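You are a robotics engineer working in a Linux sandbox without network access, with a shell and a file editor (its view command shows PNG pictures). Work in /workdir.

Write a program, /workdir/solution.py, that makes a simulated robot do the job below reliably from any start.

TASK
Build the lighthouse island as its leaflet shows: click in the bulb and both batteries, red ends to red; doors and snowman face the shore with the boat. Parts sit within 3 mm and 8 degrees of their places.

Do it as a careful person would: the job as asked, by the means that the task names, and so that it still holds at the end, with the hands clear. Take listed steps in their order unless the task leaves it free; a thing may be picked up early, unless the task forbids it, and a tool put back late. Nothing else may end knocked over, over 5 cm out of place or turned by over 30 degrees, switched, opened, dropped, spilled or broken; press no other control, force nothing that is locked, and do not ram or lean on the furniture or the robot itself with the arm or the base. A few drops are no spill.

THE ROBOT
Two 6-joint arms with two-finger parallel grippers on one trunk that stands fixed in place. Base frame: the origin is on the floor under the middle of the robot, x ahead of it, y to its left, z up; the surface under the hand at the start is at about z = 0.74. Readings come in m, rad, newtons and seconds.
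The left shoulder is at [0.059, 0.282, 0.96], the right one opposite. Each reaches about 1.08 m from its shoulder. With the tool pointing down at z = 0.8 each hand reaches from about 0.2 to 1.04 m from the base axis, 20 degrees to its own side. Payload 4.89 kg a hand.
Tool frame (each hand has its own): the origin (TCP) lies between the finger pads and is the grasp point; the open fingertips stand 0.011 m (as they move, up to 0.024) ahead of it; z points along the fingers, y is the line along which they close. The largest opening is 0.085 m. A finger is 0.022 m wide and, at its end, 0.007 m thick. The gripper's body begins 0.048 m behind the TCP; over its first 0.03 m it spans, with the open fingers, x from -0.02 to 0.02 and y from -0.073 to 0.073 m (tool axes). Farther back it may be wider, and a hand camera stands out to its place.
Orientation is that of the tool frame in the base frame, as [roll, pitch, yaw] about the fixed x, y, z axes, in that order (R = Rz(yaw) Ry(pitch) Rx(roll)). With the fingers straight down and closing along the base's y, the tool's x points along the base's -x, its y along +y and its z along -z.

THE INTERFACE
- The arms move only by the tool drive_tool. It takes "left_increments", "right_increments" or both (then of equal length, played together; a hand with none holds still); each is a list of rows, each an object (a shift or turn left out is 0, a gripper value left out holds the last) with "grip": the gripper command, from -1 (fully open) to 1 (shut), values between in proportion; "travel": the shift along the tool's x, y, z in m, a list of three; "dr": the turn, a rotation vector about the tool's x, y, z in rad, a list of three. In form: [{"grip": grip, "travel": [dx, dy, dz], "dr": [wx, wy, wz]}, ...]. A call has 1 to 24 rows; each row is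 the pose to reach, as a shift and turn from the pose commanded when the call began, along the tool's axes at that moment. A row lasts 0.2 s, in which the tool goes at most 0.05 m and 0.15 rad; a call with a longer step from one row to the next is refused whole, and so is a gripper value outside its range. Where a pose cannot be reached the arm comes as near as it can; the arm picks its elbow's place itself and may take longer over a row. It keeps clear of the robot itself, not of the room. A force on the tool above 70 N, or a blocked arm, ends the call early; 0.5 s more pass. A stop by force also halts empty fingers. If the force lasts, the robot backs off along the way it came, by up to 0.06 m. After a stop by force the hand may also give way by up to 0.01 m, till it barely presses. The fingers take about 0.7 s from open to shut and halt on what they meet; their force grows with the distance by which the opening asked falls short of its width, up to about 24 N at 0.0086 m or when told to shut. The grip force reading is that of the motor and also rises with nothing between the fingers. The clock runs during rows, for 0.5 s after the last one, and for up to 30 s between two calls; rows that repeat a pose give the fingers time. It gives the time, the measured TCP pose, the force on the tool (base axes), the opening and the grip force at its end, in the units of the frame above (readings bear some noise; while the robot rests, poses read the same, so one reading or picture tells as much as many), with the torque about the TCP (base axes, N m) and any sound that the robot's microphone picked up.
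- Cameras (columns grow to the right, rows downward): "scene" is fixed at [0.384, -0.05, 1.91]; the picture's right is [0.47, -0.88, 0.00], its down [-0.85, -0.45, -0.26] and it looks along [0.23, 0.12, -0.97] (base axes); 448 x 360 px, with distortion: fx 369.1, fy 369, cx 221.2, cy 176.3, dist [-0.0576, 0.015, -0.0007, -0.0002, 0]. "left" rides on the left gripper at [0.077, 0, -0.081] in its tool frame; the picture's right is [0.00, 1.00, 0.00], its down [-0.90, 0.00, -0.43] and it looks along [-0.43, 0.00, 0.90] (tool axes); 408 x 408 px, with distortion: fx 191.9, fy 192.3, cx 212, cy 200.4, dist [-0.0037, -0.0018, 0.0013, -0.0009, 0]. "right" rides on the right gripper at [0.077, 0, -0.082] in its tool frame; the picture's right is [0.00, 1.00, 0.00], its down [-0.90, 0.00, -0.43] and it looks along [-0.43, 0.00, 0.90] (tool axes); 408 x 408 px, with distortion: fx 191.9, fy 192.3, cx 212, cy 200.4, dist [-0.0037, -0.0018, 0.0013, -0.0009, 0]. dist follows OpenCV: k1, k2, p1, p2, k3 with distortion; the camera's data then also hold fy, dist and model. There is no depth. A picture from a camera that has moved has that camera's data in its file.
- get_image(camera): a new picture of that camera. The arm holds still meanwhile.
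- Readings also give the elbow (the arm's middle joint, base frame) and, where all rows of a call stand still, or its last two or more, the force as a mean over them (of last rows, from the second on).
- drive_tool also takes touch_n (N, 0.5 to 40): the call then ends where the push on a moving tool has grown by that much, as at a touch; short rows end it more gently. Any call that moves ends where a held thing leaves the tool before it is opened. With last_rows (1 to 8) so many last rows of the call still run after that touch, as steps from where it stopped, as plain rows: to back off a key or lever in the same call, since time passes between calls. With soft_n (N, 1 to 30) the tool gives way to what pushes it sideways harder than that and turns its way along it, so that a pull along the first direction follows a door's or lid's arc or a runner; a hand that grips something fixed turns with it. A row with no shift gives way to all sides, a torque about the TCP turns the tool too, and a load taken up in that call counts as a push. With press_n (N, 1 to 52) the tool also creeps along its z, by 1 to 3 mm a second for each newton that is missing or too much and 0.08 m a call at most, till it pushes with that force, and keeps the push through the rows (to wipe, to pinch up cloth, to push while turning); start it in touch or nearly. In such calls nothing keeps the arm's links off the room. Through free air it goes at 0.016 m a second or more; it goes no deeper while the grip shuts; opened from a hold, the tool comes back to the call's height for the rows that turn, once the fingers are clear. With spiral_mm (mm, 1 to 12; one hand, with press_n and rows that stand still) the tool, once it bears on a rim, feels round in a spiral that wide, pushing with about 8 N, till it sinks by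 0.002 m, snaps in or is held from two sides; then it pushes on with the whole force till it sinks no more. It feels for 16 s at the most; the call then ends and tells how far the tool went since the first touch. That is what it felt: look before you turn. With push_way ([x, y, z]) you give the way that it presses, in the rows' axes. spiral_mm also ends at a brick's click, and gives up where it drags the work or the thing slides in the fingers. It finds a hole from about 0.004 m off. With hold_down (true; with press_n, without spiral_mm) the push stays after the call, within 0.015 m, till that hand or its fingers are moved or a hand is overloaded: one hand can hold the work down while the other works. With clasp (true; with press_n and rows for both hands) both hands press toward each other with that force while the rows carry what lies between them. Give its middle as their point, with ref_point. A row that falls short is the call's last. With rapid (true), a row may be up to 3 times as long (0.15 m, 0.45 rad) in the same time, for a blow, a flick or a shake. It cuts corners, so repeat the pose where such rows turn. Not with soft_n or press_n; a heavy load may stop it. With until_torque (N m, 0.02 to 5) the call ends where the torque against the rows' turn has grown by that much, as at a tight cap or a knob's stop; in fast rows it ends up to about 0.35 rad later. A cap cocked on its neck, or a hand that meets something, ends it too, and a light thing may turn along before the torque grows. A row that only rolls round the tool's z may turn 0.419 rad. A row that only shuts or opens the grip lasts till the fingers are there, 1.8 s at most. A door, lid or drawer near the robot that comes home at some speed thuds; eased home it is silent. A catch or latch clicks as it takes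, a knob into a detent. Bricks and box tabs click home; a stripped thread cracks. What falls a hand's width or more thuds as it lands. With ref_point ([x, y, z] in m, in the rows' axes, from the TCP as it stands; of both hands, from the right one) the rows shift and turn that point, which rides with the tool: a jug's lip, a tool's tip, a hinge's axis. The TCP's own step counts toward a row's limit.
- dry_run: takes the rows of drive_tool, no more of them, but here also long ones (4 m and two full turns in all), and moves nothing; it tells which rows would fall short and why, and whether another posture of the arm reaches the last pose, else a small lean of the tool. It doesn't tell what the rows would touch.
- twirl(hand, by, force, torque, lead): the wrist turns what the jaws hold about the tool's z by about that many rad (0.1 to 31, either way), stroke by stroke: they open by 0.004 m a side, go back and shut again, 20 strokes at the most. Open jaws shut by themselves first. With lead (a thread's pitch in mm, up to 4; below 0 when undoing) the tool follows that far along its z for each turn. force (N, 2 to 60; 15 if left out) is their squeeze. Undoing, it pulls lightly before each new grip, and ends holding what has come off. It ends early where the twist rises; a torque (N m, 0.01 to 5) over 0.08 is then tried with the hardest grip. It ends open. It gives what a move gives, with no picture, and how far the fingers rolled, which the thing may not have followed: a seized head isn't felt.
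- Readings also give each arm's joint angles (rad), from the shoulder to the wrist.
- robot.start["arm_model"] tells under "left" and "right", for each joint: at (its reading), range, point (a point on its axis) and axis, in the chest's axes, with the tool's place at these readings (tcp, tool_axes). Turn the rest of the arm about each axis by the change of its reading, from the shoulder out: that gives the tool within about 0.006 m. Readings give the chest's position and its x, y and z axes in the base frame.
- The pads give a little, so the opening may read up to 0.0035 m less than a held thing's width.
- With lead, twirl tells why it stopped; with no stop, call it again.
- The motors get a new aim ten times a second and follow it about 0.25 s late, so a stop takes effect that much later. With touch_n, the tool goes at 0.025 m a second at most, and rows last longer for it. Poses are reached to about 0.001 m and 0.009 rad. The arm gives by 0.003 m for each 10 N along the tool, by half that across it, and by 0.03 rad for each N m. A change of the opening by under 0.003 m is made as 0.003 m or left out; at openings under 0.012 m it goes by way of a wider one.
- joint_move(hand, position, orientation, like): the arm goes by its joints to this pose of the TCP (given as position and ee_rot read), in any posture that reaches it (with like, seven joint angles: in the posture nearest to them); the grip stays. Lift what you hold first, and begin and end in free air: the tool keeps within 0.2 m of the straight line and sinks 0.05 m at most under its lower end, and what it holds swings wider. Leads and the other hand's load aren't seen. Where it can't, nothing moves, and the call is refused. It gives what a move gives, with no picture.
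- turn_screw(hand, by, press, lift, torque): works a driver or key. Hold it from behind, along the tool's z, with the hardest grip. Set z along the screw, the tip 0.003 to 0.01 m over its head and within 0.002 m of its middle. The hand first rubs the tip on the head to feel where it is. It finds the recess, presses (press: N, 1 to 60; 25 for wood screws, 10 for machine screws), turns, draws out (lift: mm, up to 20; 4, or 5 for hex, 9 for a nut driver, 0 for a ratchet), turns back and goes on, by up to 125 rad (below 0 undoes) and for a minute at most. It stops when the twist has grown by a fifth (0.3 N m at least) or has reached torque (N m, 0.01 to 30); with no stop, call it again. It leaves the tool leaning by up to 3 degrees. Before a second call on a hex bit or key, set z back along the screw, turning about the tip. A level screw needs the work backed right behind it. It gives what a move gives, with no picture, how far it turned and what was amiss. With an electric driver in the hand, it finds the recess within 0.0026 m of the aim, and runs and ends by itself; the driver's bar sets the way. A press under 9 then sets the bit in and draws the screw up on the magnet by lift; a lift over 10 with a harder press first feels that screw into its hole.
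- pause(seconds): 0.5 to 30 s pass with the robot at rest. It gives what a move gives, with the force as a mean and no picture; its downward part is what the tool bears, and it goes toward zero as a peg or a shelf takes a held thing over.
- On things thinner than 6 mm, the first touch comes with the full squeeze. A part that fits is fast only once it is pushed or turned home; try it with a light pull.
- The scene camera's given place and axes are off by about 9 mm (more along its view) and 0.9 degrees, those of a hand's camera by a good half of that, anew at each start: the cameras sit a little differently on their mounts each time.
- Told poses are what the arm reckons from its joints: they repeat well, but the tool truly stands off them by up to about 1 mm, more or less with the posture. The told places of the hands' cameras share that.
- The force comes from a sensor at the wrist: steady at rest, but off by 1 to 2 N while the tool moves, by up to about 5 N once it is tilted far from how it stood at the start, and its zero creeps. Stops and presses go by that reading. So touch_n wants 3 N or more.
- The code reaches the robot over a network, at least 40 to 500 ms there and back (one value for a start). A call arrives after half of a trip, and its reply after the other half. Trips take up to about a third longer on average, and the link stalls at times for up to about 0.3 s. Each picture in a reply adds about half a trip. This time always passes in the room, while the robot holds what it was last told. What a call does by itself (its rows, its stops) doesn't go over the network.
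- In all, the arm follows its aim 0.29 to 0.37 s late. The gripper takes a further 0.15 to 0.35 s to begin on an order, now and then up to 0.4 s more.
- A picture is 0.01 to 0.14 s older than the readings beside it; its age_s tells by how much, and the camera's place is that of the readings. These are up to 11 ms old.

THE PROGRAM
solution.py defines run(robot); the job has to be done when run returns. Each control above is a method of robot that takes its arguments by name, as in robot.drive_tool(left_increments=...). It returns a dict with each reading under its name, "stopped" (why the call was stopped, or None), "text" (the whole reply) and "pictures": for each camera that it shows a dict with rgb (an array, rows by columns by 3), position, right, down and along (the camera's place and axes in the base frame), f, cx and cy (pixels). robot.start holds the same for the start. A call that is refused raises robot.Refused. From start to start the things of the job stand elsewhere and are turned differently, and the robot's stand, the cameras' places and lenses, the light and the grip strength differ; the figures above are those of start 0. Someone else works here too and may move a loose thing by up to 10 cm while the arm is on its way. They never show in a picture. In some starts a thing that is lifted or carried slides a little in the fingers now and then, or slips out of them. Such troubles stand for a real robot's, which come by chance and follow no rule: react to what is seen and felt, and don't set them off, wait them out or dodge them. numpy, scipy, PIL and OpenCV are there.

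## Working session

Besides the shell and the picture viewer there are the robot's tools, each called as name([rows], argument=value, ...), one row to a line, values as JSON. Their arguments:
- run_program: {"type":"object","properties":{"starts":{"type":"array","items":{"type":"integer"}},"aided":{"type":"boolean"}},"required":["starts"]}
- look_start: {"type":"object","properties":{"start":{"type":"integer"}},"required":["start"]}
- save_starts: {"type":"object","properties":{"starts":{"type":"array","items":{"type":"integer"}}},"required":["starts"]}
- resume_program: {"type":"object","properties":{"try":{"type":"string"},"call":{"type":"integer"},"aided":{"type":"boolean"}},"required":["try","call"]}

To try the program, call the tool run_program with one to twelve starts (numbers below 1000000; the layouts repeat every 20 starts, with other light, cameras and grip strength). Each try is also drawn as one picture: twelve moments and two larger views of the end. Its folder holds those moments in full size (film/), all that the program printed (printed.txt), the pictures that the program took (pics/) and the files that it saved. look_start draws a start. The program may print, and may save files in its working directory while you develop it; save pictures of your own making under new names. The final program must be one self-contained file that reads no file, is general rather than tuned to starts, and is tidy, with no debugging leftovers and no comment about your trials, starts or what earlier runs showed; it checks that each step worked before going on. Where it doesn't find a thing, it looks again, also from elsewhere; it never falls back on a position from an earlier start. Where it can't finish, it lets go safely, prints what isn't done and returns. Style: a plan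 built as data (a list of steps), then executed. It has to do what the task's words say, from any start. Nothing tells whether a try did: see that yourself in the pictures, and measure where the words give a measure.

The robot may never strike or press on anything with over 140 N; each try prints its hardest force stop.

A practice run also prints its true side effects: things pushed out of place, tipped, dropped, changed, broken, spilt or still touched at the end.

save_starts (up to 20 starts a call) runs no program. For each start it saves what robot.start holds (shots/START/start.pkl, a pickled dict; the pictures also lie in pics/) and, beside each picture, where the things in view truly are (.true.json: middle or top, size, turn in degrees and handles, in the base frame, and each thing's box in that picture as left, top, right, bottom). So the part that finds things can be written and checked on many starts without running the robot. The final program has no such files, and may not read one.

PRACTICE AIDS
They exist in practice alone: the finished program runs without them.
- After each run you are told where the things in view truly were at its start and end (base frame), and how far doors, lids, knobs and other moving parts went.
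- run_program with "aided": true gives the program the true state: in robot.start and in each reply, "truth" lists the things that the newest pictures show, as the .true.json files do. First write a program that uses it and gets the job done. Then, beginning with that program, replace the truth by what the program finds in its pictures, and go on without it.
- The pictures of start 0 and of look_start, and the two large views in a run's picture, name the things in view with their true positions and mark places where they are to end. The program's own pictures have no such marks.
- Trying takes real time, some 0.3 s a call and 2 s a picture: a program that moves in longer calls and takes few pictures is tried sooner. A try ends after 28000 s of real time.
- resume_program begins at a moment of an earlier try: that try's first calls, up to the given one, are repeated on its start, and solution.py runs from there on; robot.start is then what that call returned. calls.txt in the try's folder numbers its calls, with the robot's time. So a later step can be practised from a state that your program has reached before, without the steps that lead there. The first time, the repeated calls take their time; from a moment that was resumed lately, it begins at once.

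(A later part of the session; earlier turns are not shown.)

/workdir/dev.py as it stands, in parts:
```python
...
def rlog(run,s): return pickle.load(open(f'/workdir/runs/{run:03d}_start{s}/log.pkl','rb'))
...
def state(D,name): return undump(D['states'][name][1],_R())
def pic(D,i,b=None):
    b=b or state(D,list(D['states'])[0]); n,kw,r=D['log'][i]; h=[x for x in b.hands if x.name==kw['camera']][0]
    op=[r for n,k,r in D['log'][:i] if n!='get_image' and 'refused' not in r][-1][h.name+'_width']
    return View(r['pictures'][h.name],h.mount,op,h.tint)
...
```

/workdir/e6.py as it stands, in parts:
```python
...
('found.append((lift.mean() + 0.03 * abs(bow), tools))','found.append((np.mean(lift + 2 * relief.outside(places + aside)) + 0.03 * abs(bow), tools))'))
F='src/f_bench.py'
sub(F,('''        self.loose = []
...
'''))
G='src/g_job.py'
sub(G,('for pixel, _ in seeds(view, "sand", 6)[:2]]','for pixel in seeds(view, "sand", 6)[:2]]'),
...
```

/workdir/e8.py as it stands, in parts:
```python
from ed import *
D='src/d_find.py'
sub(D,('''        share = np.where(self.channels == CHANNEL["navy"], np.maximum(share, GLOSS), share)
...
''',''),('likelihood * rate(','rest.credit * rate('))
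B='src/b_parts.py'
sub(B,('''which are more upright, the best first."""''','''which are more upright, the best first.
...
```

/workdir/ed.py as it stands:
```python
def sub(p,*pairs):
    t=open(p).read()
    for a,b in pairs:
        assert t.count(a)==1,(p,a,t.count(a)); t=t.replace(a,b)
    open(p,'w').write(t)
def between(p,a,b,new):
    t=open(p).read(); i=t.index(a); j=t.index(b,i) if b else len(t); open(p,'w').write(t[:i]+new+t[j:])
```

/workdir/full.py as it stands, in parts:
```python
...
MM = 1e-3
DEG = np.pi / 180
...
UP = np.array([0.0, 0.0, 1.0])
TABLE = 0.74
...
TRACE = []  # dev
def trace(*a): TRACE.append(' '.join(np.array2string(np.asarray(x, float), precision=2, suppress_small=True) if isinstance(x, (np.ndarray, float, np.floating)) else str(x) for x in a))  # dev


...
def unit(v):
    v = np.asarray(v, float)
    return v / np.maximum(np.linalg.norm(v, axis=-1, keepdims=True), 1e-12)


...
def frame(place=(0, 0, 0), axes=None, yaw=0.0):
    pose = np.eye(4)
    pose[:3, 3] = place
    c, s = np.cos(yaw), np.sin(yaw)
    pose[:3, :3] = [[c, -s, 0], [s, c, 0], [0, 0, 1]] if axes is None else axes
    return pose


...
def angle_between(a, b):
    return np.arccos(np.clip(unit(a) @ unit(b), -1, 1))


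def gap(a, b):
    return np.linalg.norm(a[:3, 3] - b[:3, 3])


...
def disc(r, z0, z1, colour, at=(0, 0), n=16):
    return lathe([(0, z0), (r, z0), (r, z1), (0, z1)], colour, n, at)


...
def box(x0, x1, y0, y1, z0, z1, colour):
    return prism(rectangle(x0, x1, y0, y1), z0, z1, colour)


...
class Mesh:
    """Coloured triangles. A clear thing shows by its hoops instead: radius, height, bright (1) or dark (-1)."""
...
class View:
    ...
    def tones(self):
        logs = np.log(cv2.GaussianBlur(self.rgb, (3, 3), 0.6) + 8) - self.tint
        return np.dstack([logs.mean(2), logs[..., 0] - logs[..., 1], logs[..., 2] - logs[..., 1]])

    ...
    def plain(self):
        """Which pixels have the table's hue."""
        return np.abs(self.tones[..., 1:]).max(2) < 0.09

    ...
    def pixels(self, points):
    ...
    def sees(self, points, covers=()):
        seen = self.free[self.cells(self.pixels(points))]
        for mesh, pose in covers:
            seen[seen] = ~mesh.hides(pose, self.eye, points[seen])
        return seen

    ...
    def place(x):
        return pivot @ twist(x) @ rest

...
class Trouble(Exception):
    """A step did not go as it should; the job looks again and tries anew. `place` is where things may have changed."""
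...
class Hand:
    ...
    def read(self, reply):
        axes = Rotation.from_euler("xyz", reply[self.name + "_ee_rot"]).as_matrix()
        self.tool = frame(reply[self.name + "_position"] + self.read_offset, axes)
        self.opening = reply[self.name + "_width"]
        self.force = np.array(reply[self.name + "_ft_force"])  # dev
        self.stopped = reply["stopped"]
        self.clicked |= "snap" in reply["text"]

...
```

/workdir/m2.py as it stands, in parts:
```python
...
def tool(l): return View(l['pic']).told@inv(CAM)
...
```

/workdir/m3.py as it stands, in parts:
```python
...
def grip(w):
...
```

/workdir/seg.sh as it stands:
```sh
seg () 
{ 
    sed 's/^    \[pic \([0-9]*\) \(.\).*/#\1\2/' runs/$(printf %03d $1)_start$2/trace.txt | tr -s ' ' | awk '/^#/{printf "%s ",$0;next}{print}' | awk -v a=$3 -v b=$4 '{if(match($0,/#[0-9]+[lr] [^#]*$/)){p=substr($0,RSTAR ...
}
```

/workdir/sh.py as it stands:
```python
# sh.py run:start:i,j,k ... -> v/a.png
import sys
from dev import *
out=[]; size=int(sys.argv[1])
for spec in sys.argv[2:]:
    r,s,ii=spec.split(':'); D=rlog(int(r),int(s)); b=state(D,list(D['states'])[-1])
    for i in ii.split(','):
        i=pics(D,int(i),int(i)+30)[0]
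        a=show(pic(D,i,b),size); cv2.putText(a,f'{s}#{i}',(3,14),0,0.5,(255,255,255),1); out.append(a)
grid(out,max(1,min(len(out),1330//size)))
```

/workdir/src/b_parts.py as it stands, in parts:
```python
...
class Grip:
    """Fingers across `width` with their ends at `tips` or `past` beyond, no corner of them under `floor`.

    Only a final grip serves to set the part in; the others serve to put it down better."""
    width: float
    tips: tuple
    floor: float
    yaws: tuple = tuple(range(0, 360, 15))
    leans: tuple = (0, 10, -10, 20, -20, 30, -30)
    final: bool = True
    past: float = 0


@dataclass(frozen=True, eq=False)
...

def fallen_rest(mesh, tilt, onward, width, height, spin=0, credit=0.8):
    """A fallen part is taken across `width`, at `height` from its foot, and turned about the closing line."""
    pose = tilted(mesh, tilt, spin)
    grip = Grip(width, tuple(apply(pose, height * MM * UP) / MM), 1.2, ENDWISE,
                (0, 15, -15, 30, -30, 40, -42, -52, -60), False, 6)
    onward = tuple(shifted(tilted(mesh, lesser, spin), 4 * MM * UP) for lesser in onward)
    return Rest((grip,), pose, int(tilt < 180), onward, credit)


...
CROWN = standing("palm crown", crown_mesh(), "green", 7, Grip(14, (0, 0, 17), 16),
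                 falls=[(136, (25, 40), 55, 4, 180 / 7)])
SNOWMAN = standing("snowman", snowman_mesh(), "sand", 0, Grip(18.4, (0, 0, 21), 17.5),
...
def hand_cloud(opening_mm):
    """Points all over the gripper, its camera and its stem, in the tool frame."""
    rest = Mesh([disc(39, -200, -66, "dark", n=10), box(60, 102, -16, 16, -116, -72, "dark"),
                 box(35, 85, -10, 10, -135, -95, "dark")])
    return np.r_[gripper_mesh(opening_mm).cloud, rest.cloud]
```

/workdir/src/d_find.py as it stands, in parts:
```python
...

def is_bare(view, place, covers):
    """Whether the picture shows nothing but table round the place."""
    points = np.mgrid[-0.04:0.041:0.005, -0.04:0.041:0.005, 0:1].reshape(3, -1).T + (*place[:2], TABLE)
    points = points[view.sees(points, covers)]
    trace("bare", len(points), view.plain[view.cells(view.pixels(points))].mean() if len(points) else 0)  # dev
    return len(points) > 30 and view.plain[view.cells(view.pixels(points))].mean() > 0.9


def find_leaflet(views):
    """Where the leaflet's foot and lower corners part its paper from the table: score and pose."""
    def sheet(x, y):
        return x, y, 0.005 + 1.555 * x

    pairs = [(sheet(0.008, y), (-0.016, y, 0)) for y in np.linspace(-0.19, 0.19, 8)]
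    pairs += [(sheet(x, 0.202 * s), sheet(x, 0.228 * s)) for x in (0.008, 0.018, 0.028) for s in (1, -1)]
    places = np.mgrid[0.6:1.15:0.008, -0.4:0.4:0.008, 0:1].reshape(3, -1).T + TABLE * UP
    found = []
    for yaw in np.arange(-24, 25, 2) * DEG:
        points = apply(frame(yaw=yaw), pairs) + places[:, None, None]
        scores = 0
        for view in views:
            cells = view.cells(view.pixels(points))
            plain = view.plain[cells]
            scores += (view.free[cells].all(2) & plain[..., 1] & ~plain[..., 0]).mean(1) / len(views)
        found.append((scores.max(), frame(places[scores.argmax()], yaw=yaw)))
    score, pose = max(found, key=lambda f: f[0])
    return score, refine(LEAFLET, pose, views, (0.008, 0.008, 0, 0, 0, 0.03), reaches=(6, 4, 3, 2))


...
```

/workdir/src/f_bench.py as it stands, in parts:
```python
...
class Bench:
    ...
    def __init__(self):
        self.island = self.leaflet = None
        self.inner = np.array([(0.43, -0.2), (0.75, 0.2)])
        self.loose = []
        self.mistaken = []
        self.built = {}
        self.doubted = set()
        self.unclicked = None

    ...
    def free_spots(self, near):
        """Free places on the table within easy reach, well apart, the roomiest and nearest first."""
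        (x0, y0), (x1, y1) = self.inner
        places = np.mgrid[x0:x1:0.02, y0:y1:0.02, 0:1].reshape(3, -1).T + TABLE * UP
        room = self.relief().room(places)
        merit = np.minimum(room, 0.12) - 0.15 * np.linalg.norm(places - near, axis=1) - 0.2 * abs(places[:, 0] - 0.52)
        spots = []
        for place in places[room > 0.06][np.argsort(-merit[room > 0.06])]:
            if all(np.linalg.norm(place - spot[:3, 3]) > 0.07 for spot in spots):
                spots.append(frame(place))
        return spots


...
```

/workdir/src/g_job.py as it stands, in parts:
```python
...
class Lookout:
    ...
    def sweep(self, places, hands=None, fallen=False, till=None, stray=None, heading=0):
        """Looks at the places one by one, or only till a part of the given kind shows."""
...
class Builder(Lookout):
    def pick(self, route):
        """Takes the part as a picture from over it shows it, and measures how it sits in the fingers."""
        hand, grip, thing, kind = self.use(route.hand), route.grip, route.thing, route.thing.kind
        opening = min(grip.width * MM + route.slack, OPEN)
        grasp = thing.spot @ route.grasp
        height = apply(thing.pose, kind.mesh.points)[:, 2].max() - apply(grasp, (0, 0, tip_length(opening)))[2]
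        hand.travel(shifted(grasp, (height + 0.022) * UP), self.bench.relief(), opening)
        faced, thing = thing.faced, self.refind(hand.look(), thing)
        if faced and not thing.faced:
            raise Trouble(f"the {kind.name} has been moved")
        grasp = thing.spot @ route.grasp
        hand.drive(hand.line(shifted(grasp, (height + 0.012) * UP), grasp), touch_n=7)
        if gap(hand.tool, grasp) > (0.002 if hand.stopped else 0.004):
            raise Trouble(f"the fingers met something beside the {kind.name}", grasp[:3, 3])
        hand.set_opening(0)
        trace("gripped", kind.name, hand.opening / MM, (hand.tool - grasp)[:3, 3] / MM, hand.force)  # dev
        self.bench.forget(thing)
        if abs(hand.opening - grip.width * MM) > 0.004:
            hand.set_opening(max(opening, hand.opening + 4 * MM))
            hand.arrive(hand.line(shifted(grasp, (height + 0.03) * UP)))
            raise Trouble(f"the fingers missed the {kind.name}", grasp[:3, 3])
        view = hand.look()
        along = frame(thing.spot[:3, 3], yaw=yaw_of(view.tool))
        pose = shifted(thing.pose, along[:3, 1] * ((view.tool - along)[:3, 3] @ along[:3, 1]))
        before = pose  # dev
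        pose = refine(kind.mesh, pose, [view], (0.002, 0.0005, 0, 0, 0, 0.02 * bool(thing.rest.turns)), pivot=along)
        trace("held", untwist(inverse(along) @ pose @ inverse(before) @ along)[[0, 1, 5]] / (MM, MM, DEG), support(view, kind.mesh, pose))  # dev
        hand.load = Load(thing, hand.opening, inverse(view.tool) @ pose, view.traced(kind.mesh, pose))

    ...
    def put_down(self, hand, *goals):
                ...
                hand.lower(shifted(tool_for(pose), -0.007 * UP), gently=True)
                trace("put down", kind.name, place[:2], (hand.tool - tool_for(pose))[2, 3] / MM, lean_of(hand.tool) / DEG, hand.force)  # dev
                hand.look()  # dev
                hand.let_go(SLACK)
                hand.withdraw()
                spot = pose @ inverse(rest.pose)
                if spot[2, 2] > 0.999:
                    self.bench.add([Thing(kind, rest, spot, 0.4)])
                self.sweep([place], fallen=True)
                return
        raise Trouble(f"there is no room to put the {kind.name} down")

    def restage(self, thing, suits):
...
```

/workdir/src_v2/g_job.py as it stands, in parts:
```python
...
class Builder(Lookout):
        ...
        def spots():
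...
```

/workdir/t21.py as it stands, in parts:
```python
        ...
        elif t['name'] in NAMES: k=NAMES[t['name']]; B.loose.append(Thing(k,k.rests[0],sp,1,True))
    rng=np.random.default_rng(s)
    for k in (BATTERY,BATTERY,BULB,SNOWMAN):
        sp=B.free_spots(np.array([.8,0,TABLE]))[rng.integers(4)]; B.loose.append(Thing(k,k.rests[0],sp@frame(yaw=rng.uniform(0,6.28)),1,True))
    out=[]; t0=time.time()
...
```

View /workdir/v/a.png

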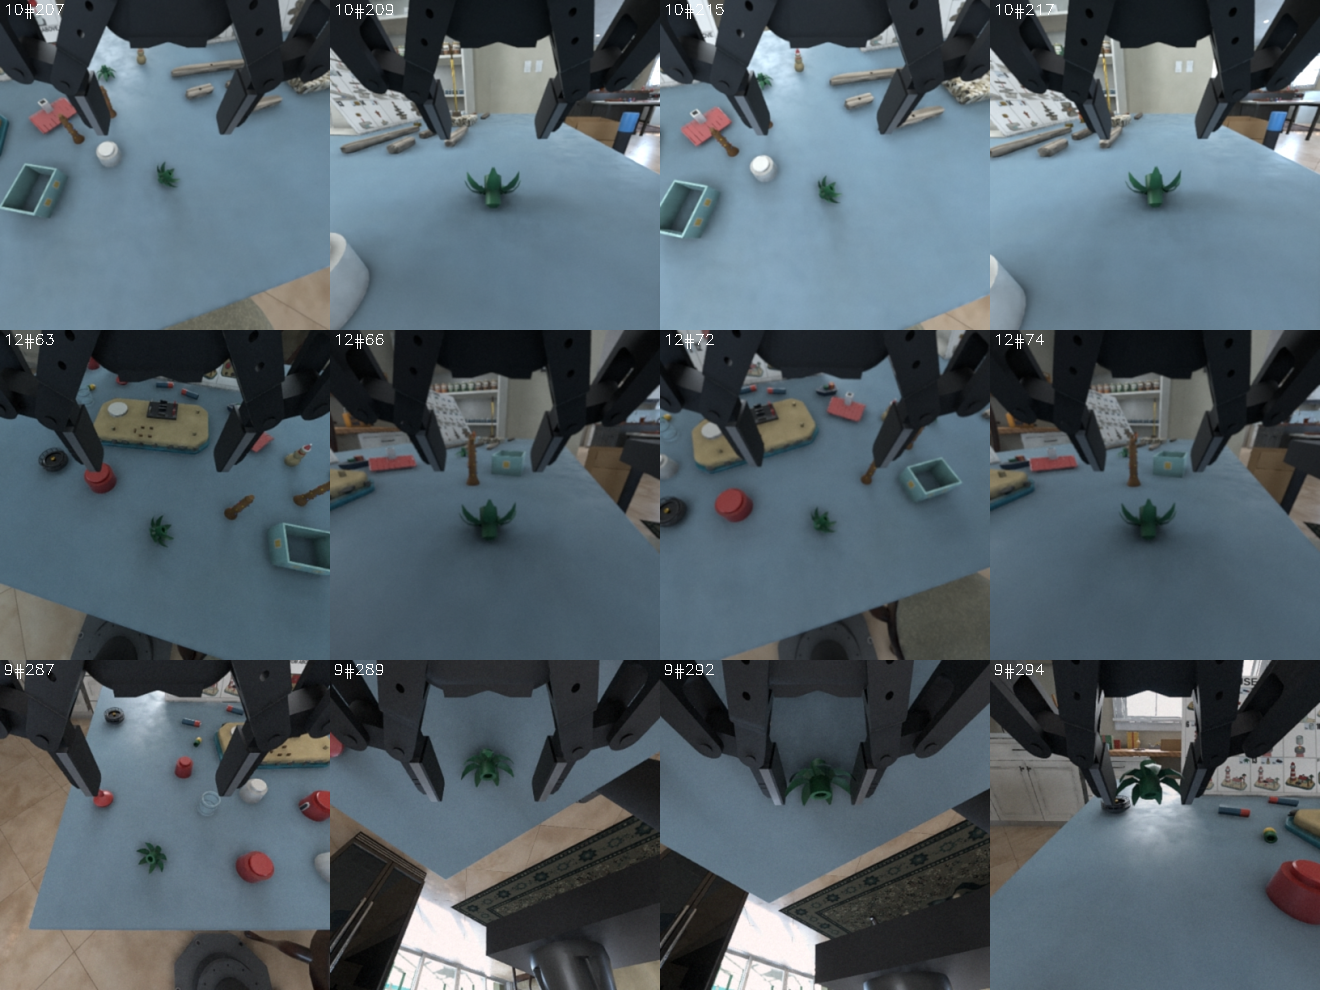

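```bash
cd /workdir && cat ed.py && cat > e1.py <<'E'
from ed import *
sub('src/b_parts.py',
('''    rest = Mesh([disc(39, -200, -66, "dark", n=10), box(60, 102, -16, 16, -116, -72, "dark"),
                 box(35, 85, -10, 10, -135, -95, "dark")])''',
'''    rest = Mesh([disc(39, -200, -66, "dark", n=10), disc(56, -110, -82, "dark", n=12),
                 box(60, 102, -16, 16, -116, -72, "dark"), box(35, 85, -10, 10, -135, -95, "dark")])'''),
('''    """Fingers across `width` with their ends at `tips` or `past` beyond, no corner of them under `floor`.

    Only a final grip serves to set the part in; the others serve to put it down better."""''',
'''    """Fingers across `width` with their ends at `tips` or `past` beyond, no corner of them under `floor`.

    They may close by `give` further. Only a final grip serves to set the part in; the others to put it down better."""'''),
('''    past: float = 0
''','''    past: float = 0
    give: float = 4
'''),
('''def fallen_rest(mesh, tilt, onward, width, height, spin=0, credit=0.8):''','''def fallen_rest(mesh, tilt, onward, width, height, spin=0, credit=0.8, give=4):'''),
('''(0, 15, -15, 30, -30, 40, -42, -52, -60), False, 6)''','''(0, 15, -15, 30, -30, 40, -42, -52, -60), False, 6, give)'''),
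('''falls=[(136, (25, 40), 55, 4, 180 / 7)])''','''falls=[(136, (25, 40), 55, 4, 180 / 7, 0.8, 14)])'''))
sub('src/g_job.py',('if abs(hand.opening - grip.width * MM) > 0.004:','if not -grip.give < hand.opening / MM - grip.width < 4:'))
between('src/d_find.py','def is_bare(','def find_leaflet(','''def is_bare(view, place, covers):
    """Whether the picture shows nothing but table round the place. Seen at a low angle, the table may glare."""
    points = np.mgrid[-0.04:0.041:0.005, -0.04:0.041:0.005, 0:1].reshape(3, -1).T + (*place[:2], TABLE)
    cells = view.cells(view.pixels(points[view.sees(points, covers)]))
    bare = view.plain[cells] | (view.tones[cells][:, 0] > 0.1) & (angle_between(view.eye - place, UP) > 50 * DEG)
    trace("bare", len(bare), bare.mean() if len(bare) else 0)  # dev
    return len(bare) > 30 and bare.mean() > 0.9


''')
E
python e1.py && ./build.sh && sed -i 's/    rng=np.random.default_rng(s)/    B.widen(); rng=np.random.default_rng(s)/; s/sp=B.free_spots(np.array(\[.8,0,TABLE\]))\[rng.integers(4)\]/S=B.free_spots(np.array([.8,0,TABLE])); sp=S[rng.integers(min(4,len(S)))]/' t21.py && time python t21.py; cat > t44.py <<'E'
from dev import *
for s in range(7,13):
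    D=rlog(20,s); tr=open(f'runs/020_start{s}/trace.txt').read().split('\n'); out=[]
    for k,l in enumerate(tr):
        if l.startswith('bare') and float(l.split()[2])<0.9:
            i=int([x for x in tr[:k] if '[pic' in x][-1].split()[1]); b=state(D,list(D['states'])[-1]); v=pic(D,i,b)
            for far in (0.14,):
                d=unit(v.tool[:3,:3]@unit((-0.22,0,1))); p=v.eye+d*(TABLE+0.013-v.eye[2])/d[2]
            import full; is_bare(v,p,()); out.append((i,l.split()[2],full.TRACE[-1].split()[2],round(angle_between(v.eye-p,UP)/DEG)))
    print(s,out)
E
python t44.py
```

```text
def sub(p,*pairs):
    t=open(p).read()
    for a,b in pairs:
        assert t.count(a)==1,(p,a,t.count(a)); t=t.replace(a,b)
    open(p,'w').write(t)
def between(p,a,b,new):
    t=open(p).read(); i=t.index(a); j=t.index(b,i) if b else len(t); open(p,'w').write(t[:i]+new+t[j:])
0 45 4.9s bulb r 5.3 y-30 l-85 | snowman r 1.7 y105 l20 | boat r 3.4 y45 l-0
1 0 5.9s bulb r 4.1 y-15 l-85 | snowman r 2.7 y120 l20 | boat r 3.1 y-0 l-0
2 -86 5.5s bulb l 4.6 y49 l-85 | snowman r 1.6 y19 l20 | boat l 3.3 y-86 l-0
3 -90 5.0s bulb l 6.5 y60 l-85 | snowman r 2.3 y30 l20 | boat r 4.4 y90 l-0
4 16 4.9s bulb r 4.2 y-29 l-85 | snowman r 2.9 y136 l20 | boat r 3.3 y16 l-0
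5 -19 5.1s bulb l 5.0 y26 l-85 | snowman r 3.0 y41 l20 | boat r 3.4 y161 l-0
6 -5 5.0s bulb r 6.5 y85 l-85 | snowman l 2.1 y100 l20 | boat r 4.2 y-5 l-0
7 16 5.7s bulb l 3.8 y-44 l-85 | snowman r 1.6 y91 l20 | boat l 3.4 y16 l-0
8 -90 5.6s bulb l 6.2 y30 l-85 | snowman r 2.9 y120 l-30 | boat r 3.3 y-90 l-0
9 -88 5.3s bulb l 6.0 y62 l-85 | snowman r 1.9 y-28 l20 | boat r 4.2 y92 l-0
10 -94 4.9s bulb l 5.0 y56 l-85 | snowman r 3.0 y-34 l20 | boat l 4.5 y86 l-0
11 9 5.0s bulb r 4.3 y-21 l-85 | snowman l 1.7 y69 l20 | boat r 3.9 y9 l-0
12 -82 5.3s bulb l 4.9 y53 l-85 | snowman r 2.8 y-22 l20 | boat r 4.0 y-82 l-0
13 -92 5.3s bulb l 5.8 y58 l-85 | snowman l 1.7 y-32 l20 | boat r 3.0 y88 l-0
14 -8 4.8s bulb r 3.9 y82 l-85 | snowman l 2.3 y97 l20 | NO:boat
15 -4 5.6s bulb l 3.6 y26 l-85 | snowman r 2.4 y56 l20 | boat r 2.9 y-4 l-0
16 -16 5.3s bulb r 3.9 y-16 l-85 | snowman r 1.8 y59 l20 | boat r 3.4 y164 l-0
17 -90 5.3s bulb l 5.8 y60 l-85 | snowman l 2.3 y30 l20 | boat r 3.7 y-90 l-0
18 -93 5.1s bulb l 7.4 y57 l-85 | snowman r 1.8 y27 l20 | boat r 3.3 y-93 l-0
19 22 5.2s bulb l 3.9 y-83 l-85 | snowman r 1.9 y127 l20 | boat l 3.9 y-158 l-0
7 [(261, '0.83', '1.', 55), (277, '0.82', '1.', 56), (294, '0.84', '1.', 55), (311, '0.83', '1.', 55), (327, '0.85', '1.', 55), (344, '0.84', '1.', 55)]
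8 [(58, '0.57', '1.', 54), (115, '0.71', '0.93', 55), (161, '0.46', '0.91', 60), (178, '0.48', '0.91', 60), (329, '0.61', '0.93', 55), (346, '0.61', '0.93', 55), (363, '0.62', '0.92', 55), (380, '0.62', '0.93', 55), (397, '0.6', '0.92', 55), (414, '0.63', '0.93', 55)]
9 []
10 []
11 []
12 []
real	1m54.367s
user	2m30.905s
sys	0m10.209s
```

```bash
cd /workdir && cat > e1.py <<'E'
from ed import *
sub('src/d_find.py',('(view.tones[cells][:, 0] > 0.1)','(view.tones[cells][:, 0] > 0)'))
sub('src/f_bench.py',('''        self.mistaken = []
''','''        self.mistaken = []
        self.shunned = []
'''),
('''            if all(np.linalg.norm(place - spot[:3, 3]) > 0.07 for spot in spots):
                spots.append(frame(place))
        return spots''','''            if all(gap(frame(place), spot) > 0.07 for spot in spots + self.shunned[-3:]):
                spots.append(frame(place))
        return spots'''))
sub('src/g_job.py',('''                self.sweep([place], fallen=True)
                return
        raise Trouble(f"there is no room''','''                self.sweep([place], fallen=True)
                return
            self.bench.shunned.append(frame(place))
        raise Trouble(f"there is no room'''))
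E
python e1.py && ./build.sh && echo "job 0" > mode.txt && cp dev_main.py solution.py && cat ev.sh
```

```text
#!/bin/bash
# ev.sh run : events of all starts
for d in runs/$(printf %03d $1)_start*; do echo "-- ${d##*_}"; awk '/^==/{st=$0;next} /^    \[pic/{p=$2;next} /TROUBLE|DROP|SLID|FAILED|NOT DONE|anew|restage|Error|^set .* [1-9][0-9]* -?[0-9]+\.[0-9]* \[/{ if($0!=last) print "  " substr(st,4) " #" p ": " $0; last=$0}' $d/trace.txt | tr -s ' ' | cut -c1-130 | head -${2:-14}; done
```

run_program(starts=[20,22,24,26,34,14])

```text
start 20: the program ran to its end; ended at 949 s after 516 calls; force stops 0; side effects: none; picture: runs/021_start20/film.png
truly, at the start (base frame, m): island base middle [0.647, 0.071, 0.761], turned 45.0 degrees; widest tower ring middle [0.582, 0.404, 0.756], turned 0.0 degrees; wide tower ring middle [0.955, 0.421, 0.756], turned -16.0 degrees; medium tower ring middle [0.667, 0.463, 0.756], turned -157.0 degrees; narrow tower ring middle [0.507, 0.321, 0.756], turned -52.0 degrees; narrowest tower ring middle [0.85, 0.214, 0.756], turned 121.0 degrees; lighthouse gallery middle [0.763, 0.364, 0.75], turned 132.0 degrees; lantern pane middle [0.928, 0.318, 0.758], turned -45.0 degrees; lantern dome middle [0.843, 0.402, 0.757], turned 102.0 degrees; keeper cottage middle [0.64, -0.185, 0.759], turned 161.0 degrees; cottage roof middle [0.745, -0.168, 0.762], turned -97.0 degrees; palm trunk middle [0.919, -0.242, 0.776], turned 135.0 degrees; palm crown middle [0.659, -0.3, 0.754], turned -154.0 degrees; palm trunk middle [0.784, -0.371, 0.776], turned 171.0 degrees; palm crown middle [0.717, -0.404, 0.754], turned 94.0 degrees; little rowboat middle [0.867, -0.117, 0.753], turned 84.0 degrees
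truly, at the end (base frame, m): island base middle [0.647, 0.071, 0.761], turned 45.0 degrees; widest tower ring middle [0.574, 0.025, 0.78], turned 45.0 degrees; wide tower ring middle [0.575, 0.025, 0.806], turned -46.0 degrees; medium tower ring middle [0.575, 0.024, 0.832], turned 158.0 degrees; narrow tower ring middle [0.576, 0.025, 0.858], turned -82.0 degrees; narrowest tower ring middle [0.575, 0.024, 0.884], turned 91.0 degrees; lighthouse gallery middle [0.575, 0.024, 0.904], turned 102.0 degrees; lantern pane middle [0.574, 0.024, 0.924], turned -75.0 degrees; lantern dome middle [0.574, 0.023, 0.952], turned 73.0 degrees; keeper cottage middle [0.643, 0.106, 0.783], turned 45.0 degrees; cottage roof middle [0.644, 0.106, 0.817], turned -135.0 degrees; palm trunk middle [0.745, 0.115, 0.801], turned 165.0 degrees; palm crown middle [0.697, 0.17, 0.842], turned -109.0 degrees; palm trunk middle [0.697, 0.172, 0.8], turned -145.0 degrees; palm crown middle [0.744, 0.115, 0.843], turned 144.0 degrees; little rowboat middle [0.681, 0.039, 0.777], turned 45.0 degrees
The lighthouse island is built.

start 22: the program ran to its end; ended at 1148 s after 602 calls; force stops 0; side effects: none; picture: runs/021_start22/film.png
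truly, at the start (base frame, m): island base middle [0.617, -0.066, 0.761], turned -86.0 degrees; widest tower ring middle [0.426, -0.063, 0.756], turned -133.0 degrees; wide tower ring middle [0.674, 0.137, 0.756], turned -65.0 degrees; medium tower ring middle [0.467, 0.05, 0.756], turned 132.0 degrees; narrow tower ring middle [0.532, 0.131, 0.756], turned -48.0 degrees; narrowest tower ring middle [0.754, 0.345, 0.756], turned 21.0 degrees; lighthouse gallery middle [0.555, 0.239, 0.75], turned -15.0 degrees; lantern pane middle [0.432, 0.34, 0.758], turned 137.0 degrees; lantern dome middle [0.832, 0.245, 0.757], turned -131.0 degrees; keeper cottage middle [0.641, -0.275, 0.759], turned -26.0 degrees; cottage roof middle [0.634, -0.471, 0.762], turned 164.0 degrees; palm trunk middle [0.659, -0.374, 0.776], turned -156.0 degrees; palm crown middle [0.782, -0.48, 0.754], turned 139.0 degrees; palm trunk middle [0.84, -0.331, 0.776], turned 163.0 degrees; palm crown middle [0.378, -0.318, 0.754], turned 57.0 degrees; little rowboat middle [0.784, 0.137, 0.753], turned 23.0 degrees
truly, at the end (base frame, m): island base middle [0.586, -0.04, 0.761], turned -86.0 degrees; widest tower ring middle [0.598, 0.046, 0.78], turned -87.0 degrees; wide tower ring middle [0.598, 0.046, 0.806], turned -76.0 degrees; medium tower ring middle [0.598, 0.046, 0.832], turned -179.0 degrees; narrow tower ring middle [0.598, 0.046, 0.858], turned -44.0 degrees; narrowest tower ring middle [0.598, 0.045, 0.884], turned -6.0 degrees; lighthouse gallery middle [0.597, 0.045, 0.904], turned -26.0 degrees; lantern dome middle [0.597, 0.045, 0.952], turned -157.0 degrees; keeper cottage middle [0.615, -0.061, 0.783], turned -86.0 degrees; cottage roof middle [0.614, -0.061, 0.817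], turned -86.0 degrees; palm trunk middle [0.629, -0.144, 0.8], turned -138.0 degrees; palm crown middle [0.629, -0.143, 0.842], turned 168.0 degrees; palm trunk middle [0.555, -0.143, 0.801], turned -178.0 degrees; palm crown middle [0.556, -0.141, 0.843], turned 68.0 degrees; little rowboat middle [0.52, 0.234, 0.751], turned 127.0 degrees; sand snowman middle [0.534, 0.036, 0.79], turned -86.0 degrees
Not done: boat

start 24: the program ran to its end; ended at 1726 s after 813 calls; force stops 0; side effects: none; picture: runs/021_start24/film.png
truly, at the start (base frame, m): island base middle [0.624, -0.064, 0.761], turned 16.0 degrees; widest tower ring middle [0.849, 0.262, 0.756], turned 71.0 degrees; wide tower ring middle [0.846, 0.158, 0.756], turned -57.0 degrees; medium tower ring middle [0.967, 0.282, 0.756], turned -15.0 degrees; narrow tower ring middle [0.591, 0.085, 0.756], turned -3.0 degrees; narrowest tower ring middle [0.691, 0.134, 0.756], turned 0.0 degrees; lighthouse gallery middle [0.636, 0.225, 0.75], turned 85.0 degrees; lantern pane middle [0.751, 0.246, 0.758], turned 31.0 degrees; lantern dome middle [0.833, 0.353, 0.757], turned -63.0 degrees; keeper cottage middle [0.534, -0.423, 0.759], turned 53.0 degrees; cottage roof middle [0.873, -0.191, 0.762], turned -105.0 degrees; palm trunk middle [0.664, -0.224, 0.776], turned 25.0 degrees; palm crown middle [0.679, -0.462, 0.754], turned -162.0 degrees; palm trunk middle [0.793, -0.423, 0.776], turned -180.0 degrees; palm crown middle [0.951, -0.381, 0.754], turned 95.0 degrees; little rowboat middle [0.734, -0.343, 0.753], turned -58.0 degrees
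truly, at the end (base frame, m): island base middle [0.624, -0.064, 0.761], turned 16.0 degrees; widest tower ring middle [0.538, -0.07, 0.78], turned 15.0 degrees; wide tower ring middle [0.537, -0.071, 0.806], turned -86.0 degrees; medium tower ring middle [0.538, -0.071, 0.832], turned -44.0 degrees; narrow tower ring middle [0.538, -0.071, 0.858], turned -16.0 degrees; narrowest tower ring middle [0.537, -0.071, 0.884], turned -27.0 degrees; lighthouse gallery middle [0.538, -0.07, 0.904], turned 43.0 degrees; lantern pane middle [0.538, -0.07, 0.924], turned 2.0 degrees; lantern dome middle [0.538, -0.071, 0.952], turned -107.0 degrees; keeper cottage middle [0.638, -0.031, 0.783], turned 16.0 degrees; cottage roof middle [0.638, -0.031, 0.817], turned -164.0 degrees; palm trunk middle [0.716, 0.0, 0.8], turned 42.0 degrees; palm crown middle [0.715, 0.0, 0.842], turned -138.0 degrees; palm trunk middle [0.731, -0.072, 0.801], turned -134.0 degrees; palm crown middle [0.73, -0.071, 0.843], turned 119.0 degrees; little rowboat middle [0.664, -0.157, 0.752], turned 127.0 degrees
Not done: dome, back palm crown, front palm crown, snowman, boat

start 26: the program ran to its end; ended at 311 s after 156 calls; force stops 0; side effects: none; picture: runs/021_start26/film.png
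truly, at the start (base frame, m): island base middle [0.67, -0.112, 0.761], turned -5.0 degrees; widest tower ring middle [0.659, 0.045, 0.756], turned -24.0 degrees; wide tower ring middle [0.823, 0.085, 0.756], turned -75.0 degrees; medium tower ring middle [1.004, 0.212, 0.756], turned 91.0 degrees; narrow tower ring middle [0.55, 0.071, 0.756], turned -113.0 degrees; narrowest tower ring middle [0.69, 0.209, 0.756], turned -149.0 degrees; lighthouse gallery middle [0.892, 0.272, 0.75], turned -121.0 degrees; lantern pane middle [0.492, 0.146, 0.758], turned 65.0 degrees; lantern dome middle [0.791, 0.236, 0.757], turned -70.0 degrees; keeper cottage middle [0.584, -0.29, 0.759], turned -103.0 degrees; cottage roof middle [0.809, -0.369, 0.762], turned 169.0 degrees; palm trunk middle [0.725, -0.36, 0.776], turned -87.0 degrees; palm crown middle [0.861, -0.509, 0.754], turned -151.0 degrees; palm trunk middle [0.826, -0.236, 0.776], turned -123.0 degrees; palm crown middle [0.997, -0.431, 0.754], turned -134.0 degrees; little rowboat middle [0.947, -0.34, 0.753], turned 147.0 degrees
truly, at the end (base frame, m): island base middle [0.67, -0.112, 0.761], turned -5.0 degrees; widest tower ring middle [0.587, -0.086, 0.78], turned -6.0 degrees; wide tower ring middle [0.588, -0.086, 0.806], turned -95.0 degrees; medium tower ring middle [1.068, 0.184, 0.756], turned 87.0 degrees; narrow tower ring middle [0.55, 0.071, 0.756], turned -113.0 degrees; narrowest tower ring middle [0.69, 0.209, 0.756], turned -149.0 degrees; lighthouse gallery middle [0.892, 0.272, 0.75], turned -121.0 degrees; lantern pane middle [0.492, 0.146, 0.758], turned 65.0 degrees; lantern dome middle [0.791, 0.236, 0.757], turned -70.0 degrees; keeper cottage middle [0.695, -0.086, 0.783],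 turned -5.0 degrees; cottage roof middle [0.695, -0.087, 0.817], turned 175.0 degrees; palm trunk middle [0.725, -0.36, 0.776], turned -87.0 degrees; palm crown middle [0.861, -0.509, 0.754], turned -151.0 degrees; palm trunk middle [0.826, -0.236, 0.776], turned -123.0 degrees; palm crown middle [0.997, -0.431, 0.754], turned -134.0 degrees; little rowboat middle [0.947, -0.34, 0.753], turned 147.0 degrees
Not done: medium ring, narrow ring, narrowest ring, gallery, bulb, pane, dome, back palm trunk, front palm trunk, back palm crown, front palm crown, snowman, boat

start 34: the program ran to its end; ended at 944 s after 414 calls; force stops 0; side effects: none; picture: runs/021_start34/film.png
truly, at the start (base frame, m): island base middle [0.655, -0.121, 0.761], turned -8.0 degrees; widest tower ring middle [0.714, 0.122, 0.756], turned -126.0 degrees; wide tower ring middle [0.608, 0.026, 0.756], turned -154.0 degrees; medium tower ring middle [0.683, 0.269, 0.756], turned -140.0 degrees; narrow tower ring middle [0.588, 0.185, 0.756], turned 22.0 degrees; narrowest tower ring middle [0.948, 0.169, 0.756], turned 70.0 degrees; lighthouse gallery middle [0.805, 0.163, 0.75], turned 3.0 degrees; lantern pane middle [0.873, 0.132, 0.758], turned 93.0 degrees; lantern dome middle [0.868, 0.303, 0.757], turned 108.0 degrees; keeper cottage middle [0.513, -0.322, 0.759], turned 125.0 degrees; cottage roof middle [0.792, -0.315, 0.762], turned -93.0 degrees; palm trunk middle [0.674, -0.346, 0.776], turned 21.0 degrees; palm crown middle [0.878, -0.285, 0.754], turned 10.0 degrees; palm trunk middle [0.922, -0.392, 0.776], turned -21.0 degrees; palm crown middle [0.918, -0.46, 0.754], turned -35.0 degrees; little rowboat middle [1.056, -0.378, 0.753], turned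 42.0 degrees
truly, at the end (base frame, m): island base middle [0.655, -0.121, 0.761], turned -8.0 degrees; widest tower ring middle [0.573, -0.091, 0.78], turned -8.0 degrees; wide tower ring middle [0.573, -0.091, 0.806], turned -163.0 degrees; medium tower ring middle [0.573, -0.092, 0.832], turned -179.0 degrees; narrow tower ring middle [0.574, -0.092, 0.858], turned 28.0 degrees; narrowest tower ring middle [0.574, -0.092, 0.884], turned 46.0 degrees; lighthouse gallery middle [0.574, -0.092, 0.904], turned -21.0 degrees; lantern pane middle [0.575, -0.092, 0.924], turned 69.0 degrees; lantern dome middle [0.575, -0.092, 0.952], turned 69.0 degrees; keeper cottage middle [0.681, -0.096, 0.783], turned -8.0 degrees; cottage roof middle [0.681, -0.097, 0.817], turned -8.0 degrees; palm trunk middle [0.765, -0.1, 0.8], turned 41.0 degrees; palm crown middle [0.766, -0.099, 0.842], turned 43.0 degrees; palm trunk middle [0.748, -0.173, 0.801], turned 1.0 degrees; palm crown middle [0.75, -0.173, 0.843], turned -8.0 degrees; little rowboat middle [0.649, -0.166, 0.777], turned -8.0 degrees
The lighthouse island is built.

start 14: the program ran to its end; ended at 814 s after 413 calls; force stops 0; side effects: none; picture: runs/021_start14/film.png
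truly, at the start (base frame, m): island base middle [0.655, -0.121, 0.761], turned -8.0 degrees; widest tower ring middle [0.714, 0.122, 0.756], turned -126.0 degrees; wide tower ring middle [0.608, 0.026, 0.756], turned -154.0 degrees; medium tower ring middle [0.683, 0.269, 0.756], turned -140.0 degrees; narrow tower ring middle [0.588, 0.185, 0.756], turned 22.0 degrees; narrowest tower ring middle [0.948, 0.169, 0.756], turned 70.0 degrees; lighthouse gallery middle [0.805, 0.163, 0.75], turned 3.0 degrees; lantern pane middle [0.873, 0.132, 0.758], turned 93.0 degrees; lantern dome middle [0.868, 0.303, 0.757], turned 108.0 degrees; keeper cottage middle [0.513, -0.322, 0.759], turned 125.0 degrees; cottage roof middle [0.792, -0.315, 0.762], turned -93.0 degrees; palm trunk middle [0.674, -0.346, 0.776], turned 21.0 degrees; palm crown middle [0.878, -0.285, 0.754], turned 10.0 degrees; palm trunk middle [0.922, -0.392, 0.776], turned -21.0 degrees; palm crown middle [0.918, -0.46, 0.754], turned -35.0 degrees; little rowboat middle [1.056, -0.378, 0.753], turned 42.0 degrees
truly, at the end (base frame, m): island base middle [0.655, -0.121, 0.761], turned -8.0 degrees; widest tower ring middle [0.574, -0.09, 0.78], turned -8.0 degrees; wide tower ring middle [0.574, -0.09, 0.806], turned -163.0 degrees; medium tower ring middle [0.575, -0.091, 0.832], turned -179.0 degrees; narrow tower ring middle [0.575, -0.09, 0.858], turned -2.0 degrees; narrowest tower ring middle [0.575, -0.091, 0.884], turned 32.0 degrees; lighthouse gallery middle [0.575, -0.091, 0.904], turned -20.0 degrees; lantern pane middle [0.574, -0.09, 0.924], turned 69.0 degrees; lantern dome middle [0.574, -0.09, 0.952], turned 69.0 degrees; keeper cottage middle [0.68, -0.096, 0.783], turned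 -9.0 degrees; cottage roof middle [0.681, -0.097, 0.817], turned -9.0 degrees; palm trunk middle [0.765, -0.101, 0.8], turned 42.0 degrees; palm crown middle [0.766, -0.1, 0.842], turned 43.0 degrees; palm trunk middle [0.749, -0.173, 0.8], turned 0.0 degrees; palm crown middle [0.75, -0.173, 0.842], turned -8.0 degrees; little rowboat middle [0.649, -0.166, 0.777], turned -8.0 degrees
The lighthouse island is built.
```

```bash
cd /workdir && ./ev.sh 21 22
```

```text
-- start14
 cottage 96 #104: TROUBLE the fingers missed the cottage
 boat 372 #372: restage boat right 5.13 [ 0.53 -0.39]
-- start20
 snowman 332 #355: set snowman 1 6.72 [-0.23 0.49] [-0.5 1.2 1.7] True False 19.94 [-1.3 0. ]
 snowman 332 #358: set snowman 2 0.75 [0.26 0.05] [0.3 0.8 2.1] True False 19.94 [1.3 0. ]
 snowman 332 #363: TROUBLE the snowman is out of place
 snowman 332 #378: set snowman 1 8.92 [ 0.12 -0.29] [0.2 0.5 2.4] True False 20. [-1.3 0. ]
 snowman 332 #381: set snowman 2 6.86 [0.05 1. ] [-0.8 1.4 1.3] True False 20. [1.3 0. ]
 snowman 332 #384: set snowman 3 8.75 [0.14 0.02] [-0.2 1.5 2.6] True False 20. [0. 1.2]
 snowman 332 #387: set snowman 4 7.32 [-0.25 0.72] [-0.7 0.4 0.9] True False 20. [ 0. -1.2]
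 snowman 332 #395: set snowman 1 0.78 [0.72 0.42] [-0.6 1.1 1.4] True False 20. [2.6 0. ]
 snowman 332 #400: TROUBLE the snowman is out of place
 snowman 332 #415: set snowman 1 9.12 [0.79 0.11] [-0.3 0.8 2.3] True False 20.13 [-1.3 0. ]
 snowman 332 #418: set snowman 2 7.48 [0. 0.79] [0.2 1.2 1.5] True False 20.13 [1.3 0. ]
 snowman 332 #421: set snowman 3 8.67 [ 0.69 -0.28] [0.1 0.9 2.4] True False 20.13 [0. 1.2]
 snowman 332 #424: set snowman 4 8.78 [ 0.65 -0.32] [0. 1.1 2. ] True False 20.13 [ 0. -1.2]
 snowman 332 #432: set snowman 1 0.54 [0.7 0.36] [-0.2 1.5 1.9] True False 20.13 [2.6 0. ]
 snowman 332 #437: TROUBLE the snowman is out of place
 snowman 332 #452: set snowman 1 8.82 [ 0.08 -0.19] [0. 0.8 2. ] True False 20.14 [-1.3 0. ]
 snowman 332 #455: set snowman 2 9.05 [ 0.22 -0.28] [-0.2 0.9 2.7] True False 20.14 [1.3 0. ]
 snowman 332 #458: set snowman 3 8.77 [-0.11 0.31] [-0.4 0.4 2.4] True False 20.14 [0. 1.2]
 snowman 332 #461: set snowman 4 8.63 [0.1 0.12] [-0.1 0.7 2.4] True False 20.14 [ 0. -1.2]
 snowman 332 #469: set snowman 1 -0.12 [-0.03 0.99] [-0.6 1.1 2.4] True False 20.14 [2.6 0. ]
 snowman 494 #498: TROUBLE the snowman is out of place
-- start22
 back battery 48 #60: island anew 0.7 [-31.91 25.36] 0.42
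 cottage 99 #110: SLID 0.34 [-0.24 -2.83 0. ]
 roof 116 #121: TROUBLE the roof slipped out of the fingers
 boat 349 #367: set boat 1 14. [-0.03 -0.16] [ 0.9 -0.3 1.5] True False 0.06 [0. 1.2]
 boat 349 #375: set boat 1 9.84 [ 0.13 -0.13] [ 0.4 -0.8 1. ] True False 0.06 [1.3 0. ]
 boat 349 #378: set boat 2 9.64 [-0.2 -0.22] [-0.1 -0.6 1.2] True False 0.06 [-1.3 0. ]
 boat 349 #381: set boat 3 14.37 [ 0.51 -0.11] [ 0.3 -0.9 1.5] True False 0.06 [0. 2.3]
 boat 349 #389: set boat 1 13.97 [0.08 0.08] [ 0.7 -0.1 1.7] True False 0.06 [1.5 1.6]
 boat 349 #397: set boat 1 9.82 [ 0.29 -0.28] [ 1.2 -0.1 1.3] True False 0.06 [ 1.5 -1.6]
 boat 349 #400: set boat 2 14.51 [-0.06 -0.29] [ 0.4 -0.4 1.7] True False 0.06 [-1.5 1.6]
 boat 349 #400: TROUBLE the boat does not go in
 boat 349 #457: TROUBLE the boat is not as it was seen
-- start24
 widest ring 128 #145: SLID 0.43 [ 0.24 -2.96 0. ]
 narrowest ring 191 #198: SLID 0.48 [ 0.07 -2. -0. ]
 gallery 204 #209: TROUBLE the gallery slipped out of the fingers
 front palm trunk 299 #307: SLID 0.15 [-0.02 -1.9 0. ]
 boat 358 #364: TROUBLE the boat slipped out of the fingers
 boat 378 #378: TROUBLE the boat cannot be got at
-- start26
 medium ring 150 #153: TROUBLE the medium ring is not as it was seen
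 medium ring 150 #155: TROUBLE the left hand has no way there
-- start34
 front battery 72 #85: set front battery 1 0.83 [ 0.7 -0.8] [ 0.6 0.8 -0.8] True False -0.15 [-1.3 0. ]
 narrow ring 183 #188: TROUBLE the narrow ring slipped out of the fingers
 snowman 349 #370: set snowman 1 0.2 [-0.15 0.3 ] [0.8 0.3 0.6] True False 20.07 [-1.3 0. ]
 boat 373 #373: restage boat right 5.1 [ 0.53 -0.37]
```

```bash
cd /workdir && . ./seg.sh; seg 21 26 148 160 | head -30; echo ----; seg 21 20 332 410 | grep -v "^load" | cut -c1-140
```

```text
#150r check wide ring [0.13 1.11 0. ] 0.86
== medium ring 150
thing 0 [1. 0.21 0.74] 0.74
route left 5.06 -45. 20. 0. 14.
#153l refind medium ring 0.06 [17.19 -1.11] 0.
PRINT medium ring: the medium ring is not as it was seen
TROUBLE the medium ring is not as it was seen
#155l thing 0 [1.07 0.18 0.74] 0.76
route left 9.3 -30. 30. 0. 14.
PRINT medium ring: the left hand has no way there
TROUBLE the left hand has no way there
thing 0 [1.07 0.18 0.74] 0.76
route left 9.3 -30. 30. 0. 14.
PRINT medium ring: the left hand has no way there
TROUBLE the left hand has no way there
thing 0 [1.07 0.18 0.74] 0.76
route left 9.3 -30. 30. 0. 14.
PRINT medium ring: the left hand has no way there
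TROUBLE the left hand has no way there
thing 0 [1.07 0.18 0.74] 0.76
route left 9.3 -30. 30. 0. 14.
PRINT medium ring: the left hand has no way there
TROUBLE the left hand has no way there
thing 0 [1.07 0.18 0.74] 0.76
route left 9.3 -30. 30. 0. 14.
PRINT medium ring: the left hand has no way there
TROUBLE the left hand has no way there
thing 0 [1.07 0.18 0.74] 0.76
route left 9.3 -30. 30. 0. 14.
PRINT medium ring: the left hand has no way there
----
#332l check front palm crown [ 0. -0.23 -3.15] 0.83
== snowman 332
thing 0 [ 0.85 -0.22 0.74] 0.64
#335r refind snowman 0.65 [1.15 0.44] 0.
front snowman 0.24 -7.35 0.86
#337r refind snowman 0.63 [ 0.02 -0.38] 0.
front snowman 0.18 -127.94 0.83
#339r refind snowman 0.64 [-0.38 0.42] 0.
front snowman 0.43 -171.11 0.94
#341r refind snowman 0.66 [ 0.01 -0.21] 0.
front snowman 1.34 142.65 0.99
route right 2.73 -112.35 20. 0. 14.
#343r refind snowman 0.62 [0.06 0.29] 0.
gripped snowman 18.5 [ 0.14 -0.12 -0.27] [ 0.5 -0.3 1.6]
#346r held [0.33 0.07 0. ] 0.76
#349r load 0.71
island [-0.26 -1.19] -0.33 0.46
#352r load 0.46
set snowman 0 6.87 [-0.17 0.25] [-0.6 1. 0.9] True False 19.94 [0. 0.]
#355r load 0.42
set snowman 1 6.72 [-0.23 0.49] [-0.5 1.2 1.7] True False 19.94 [-1.3 0. ]
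#358r load 0.44
set snowman 2 0.75 [0.26 0.05] [0.3 0.8 2.1] True False 19.94 [1.3 0. ]
#361r island [-0.01 0.29] 0.41 0.47
check snowman [ 0.02 3.44 -0. ] 0.72
front snowman 1.32 -2.44 0.94
#363r island [0.31 0.06] -0.26 0.47
check snowman [-0.12 3.18 0. ] 0.69
front snowman 1.23 -2.19 0.93
PRINT snowman: the snowman is out of place
TROUBLE the snowman is out of place
thing 0 [ 0.62 -0.02 0.76] 1.
#365r refind snowman 0.5 [ 0.12 -0. ] -0.
front snowman 1.45 -1.82 0.93
route right 1.09 148.27 20. 0. 14.
#367r refind snowman 0.55 [-0.43 -0.4 ] 0.
gripped snowman 17.8 [-0.04 0.03 -0.44] [0. 0.4 1.5]
#370r held [0.17 0.11 0. ] 0.66
#372r load 0.72
island [ 0.26 -0.95] 0.06 0.46
#375r load 0.79
set snowman 0 8.87 [0.42 0.06] [0. 0.9 1.6] True False 20. [0. 0.]
#378r load 0.8
set snowman 1 8.92 [ 0.12 -0.29] [0.2 0.5 2.4] True False 20. [-1.3 0. ]
#381r load 0.65
set snowman 2 6.86 [0.05 1. ] [-0.8 1.4 1.3] True False 20. [1.3 0. ]
#384r load 0.62
set snowman 3 8.75 [0.14 0.02] [-0.2 1.5 2.6] True False 20. [0. 1.2]
#387r load 0.48
set snowman 4 7.32 [-0.25 0.72] [-0.7 0.4 0.9] True False 20. [ 0. -1.2]
#389r load 0.46
island [-0.49 0.03] 0.17 0.45
#392r load 0.5
set snowman 0 8.14 [0.38 0.14] [0. 0.5 2.8] True False 20. [-2.6 0. ]
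#395r load 0.53
set snowman 1 0.78 [0.72 0.42] [-0.6 1.1 1.4] True False 20. [2.6 0. ]
#398r island [-0.02 0.56] -0.29 0.48
check snowman [0.27 3.15 0. ] 0.72
front snowman 1.19 -1.22 0.94
#400r island [0.05 0.48] 0.21 0.47
check snowman [-0.06 3.18 0. ] 0.75
front snowman 1.25 -0.42 0.94
PRINT snowman: the snowman is out of place
TROUBLE the snowman is out of place
thing 0 [ 0.62 -0.02 0.76] 1.
#402r refind snowman 0.51 [-0.17 -0.01] 0.
front snowman 1.42 -0.89 0.94
route right 1.3 149.35 20. 0. 14.
#404r refind snowman 0.5 [ 0.13 -0.56] 0.
gripped snowman 18.5 [ 0.14 0.36 -0.05] [-0.2 0.7 0.9]
#407r held [ 0.31 0.12 -0. ] 0.66
#409r load 0.72
island [ 0.18 -1.06] -0.13 0.47
```

```bash
cd /workdir && python sh.py 440 21:20:347,349,352,358,361,363
```

```text
(no output)
```

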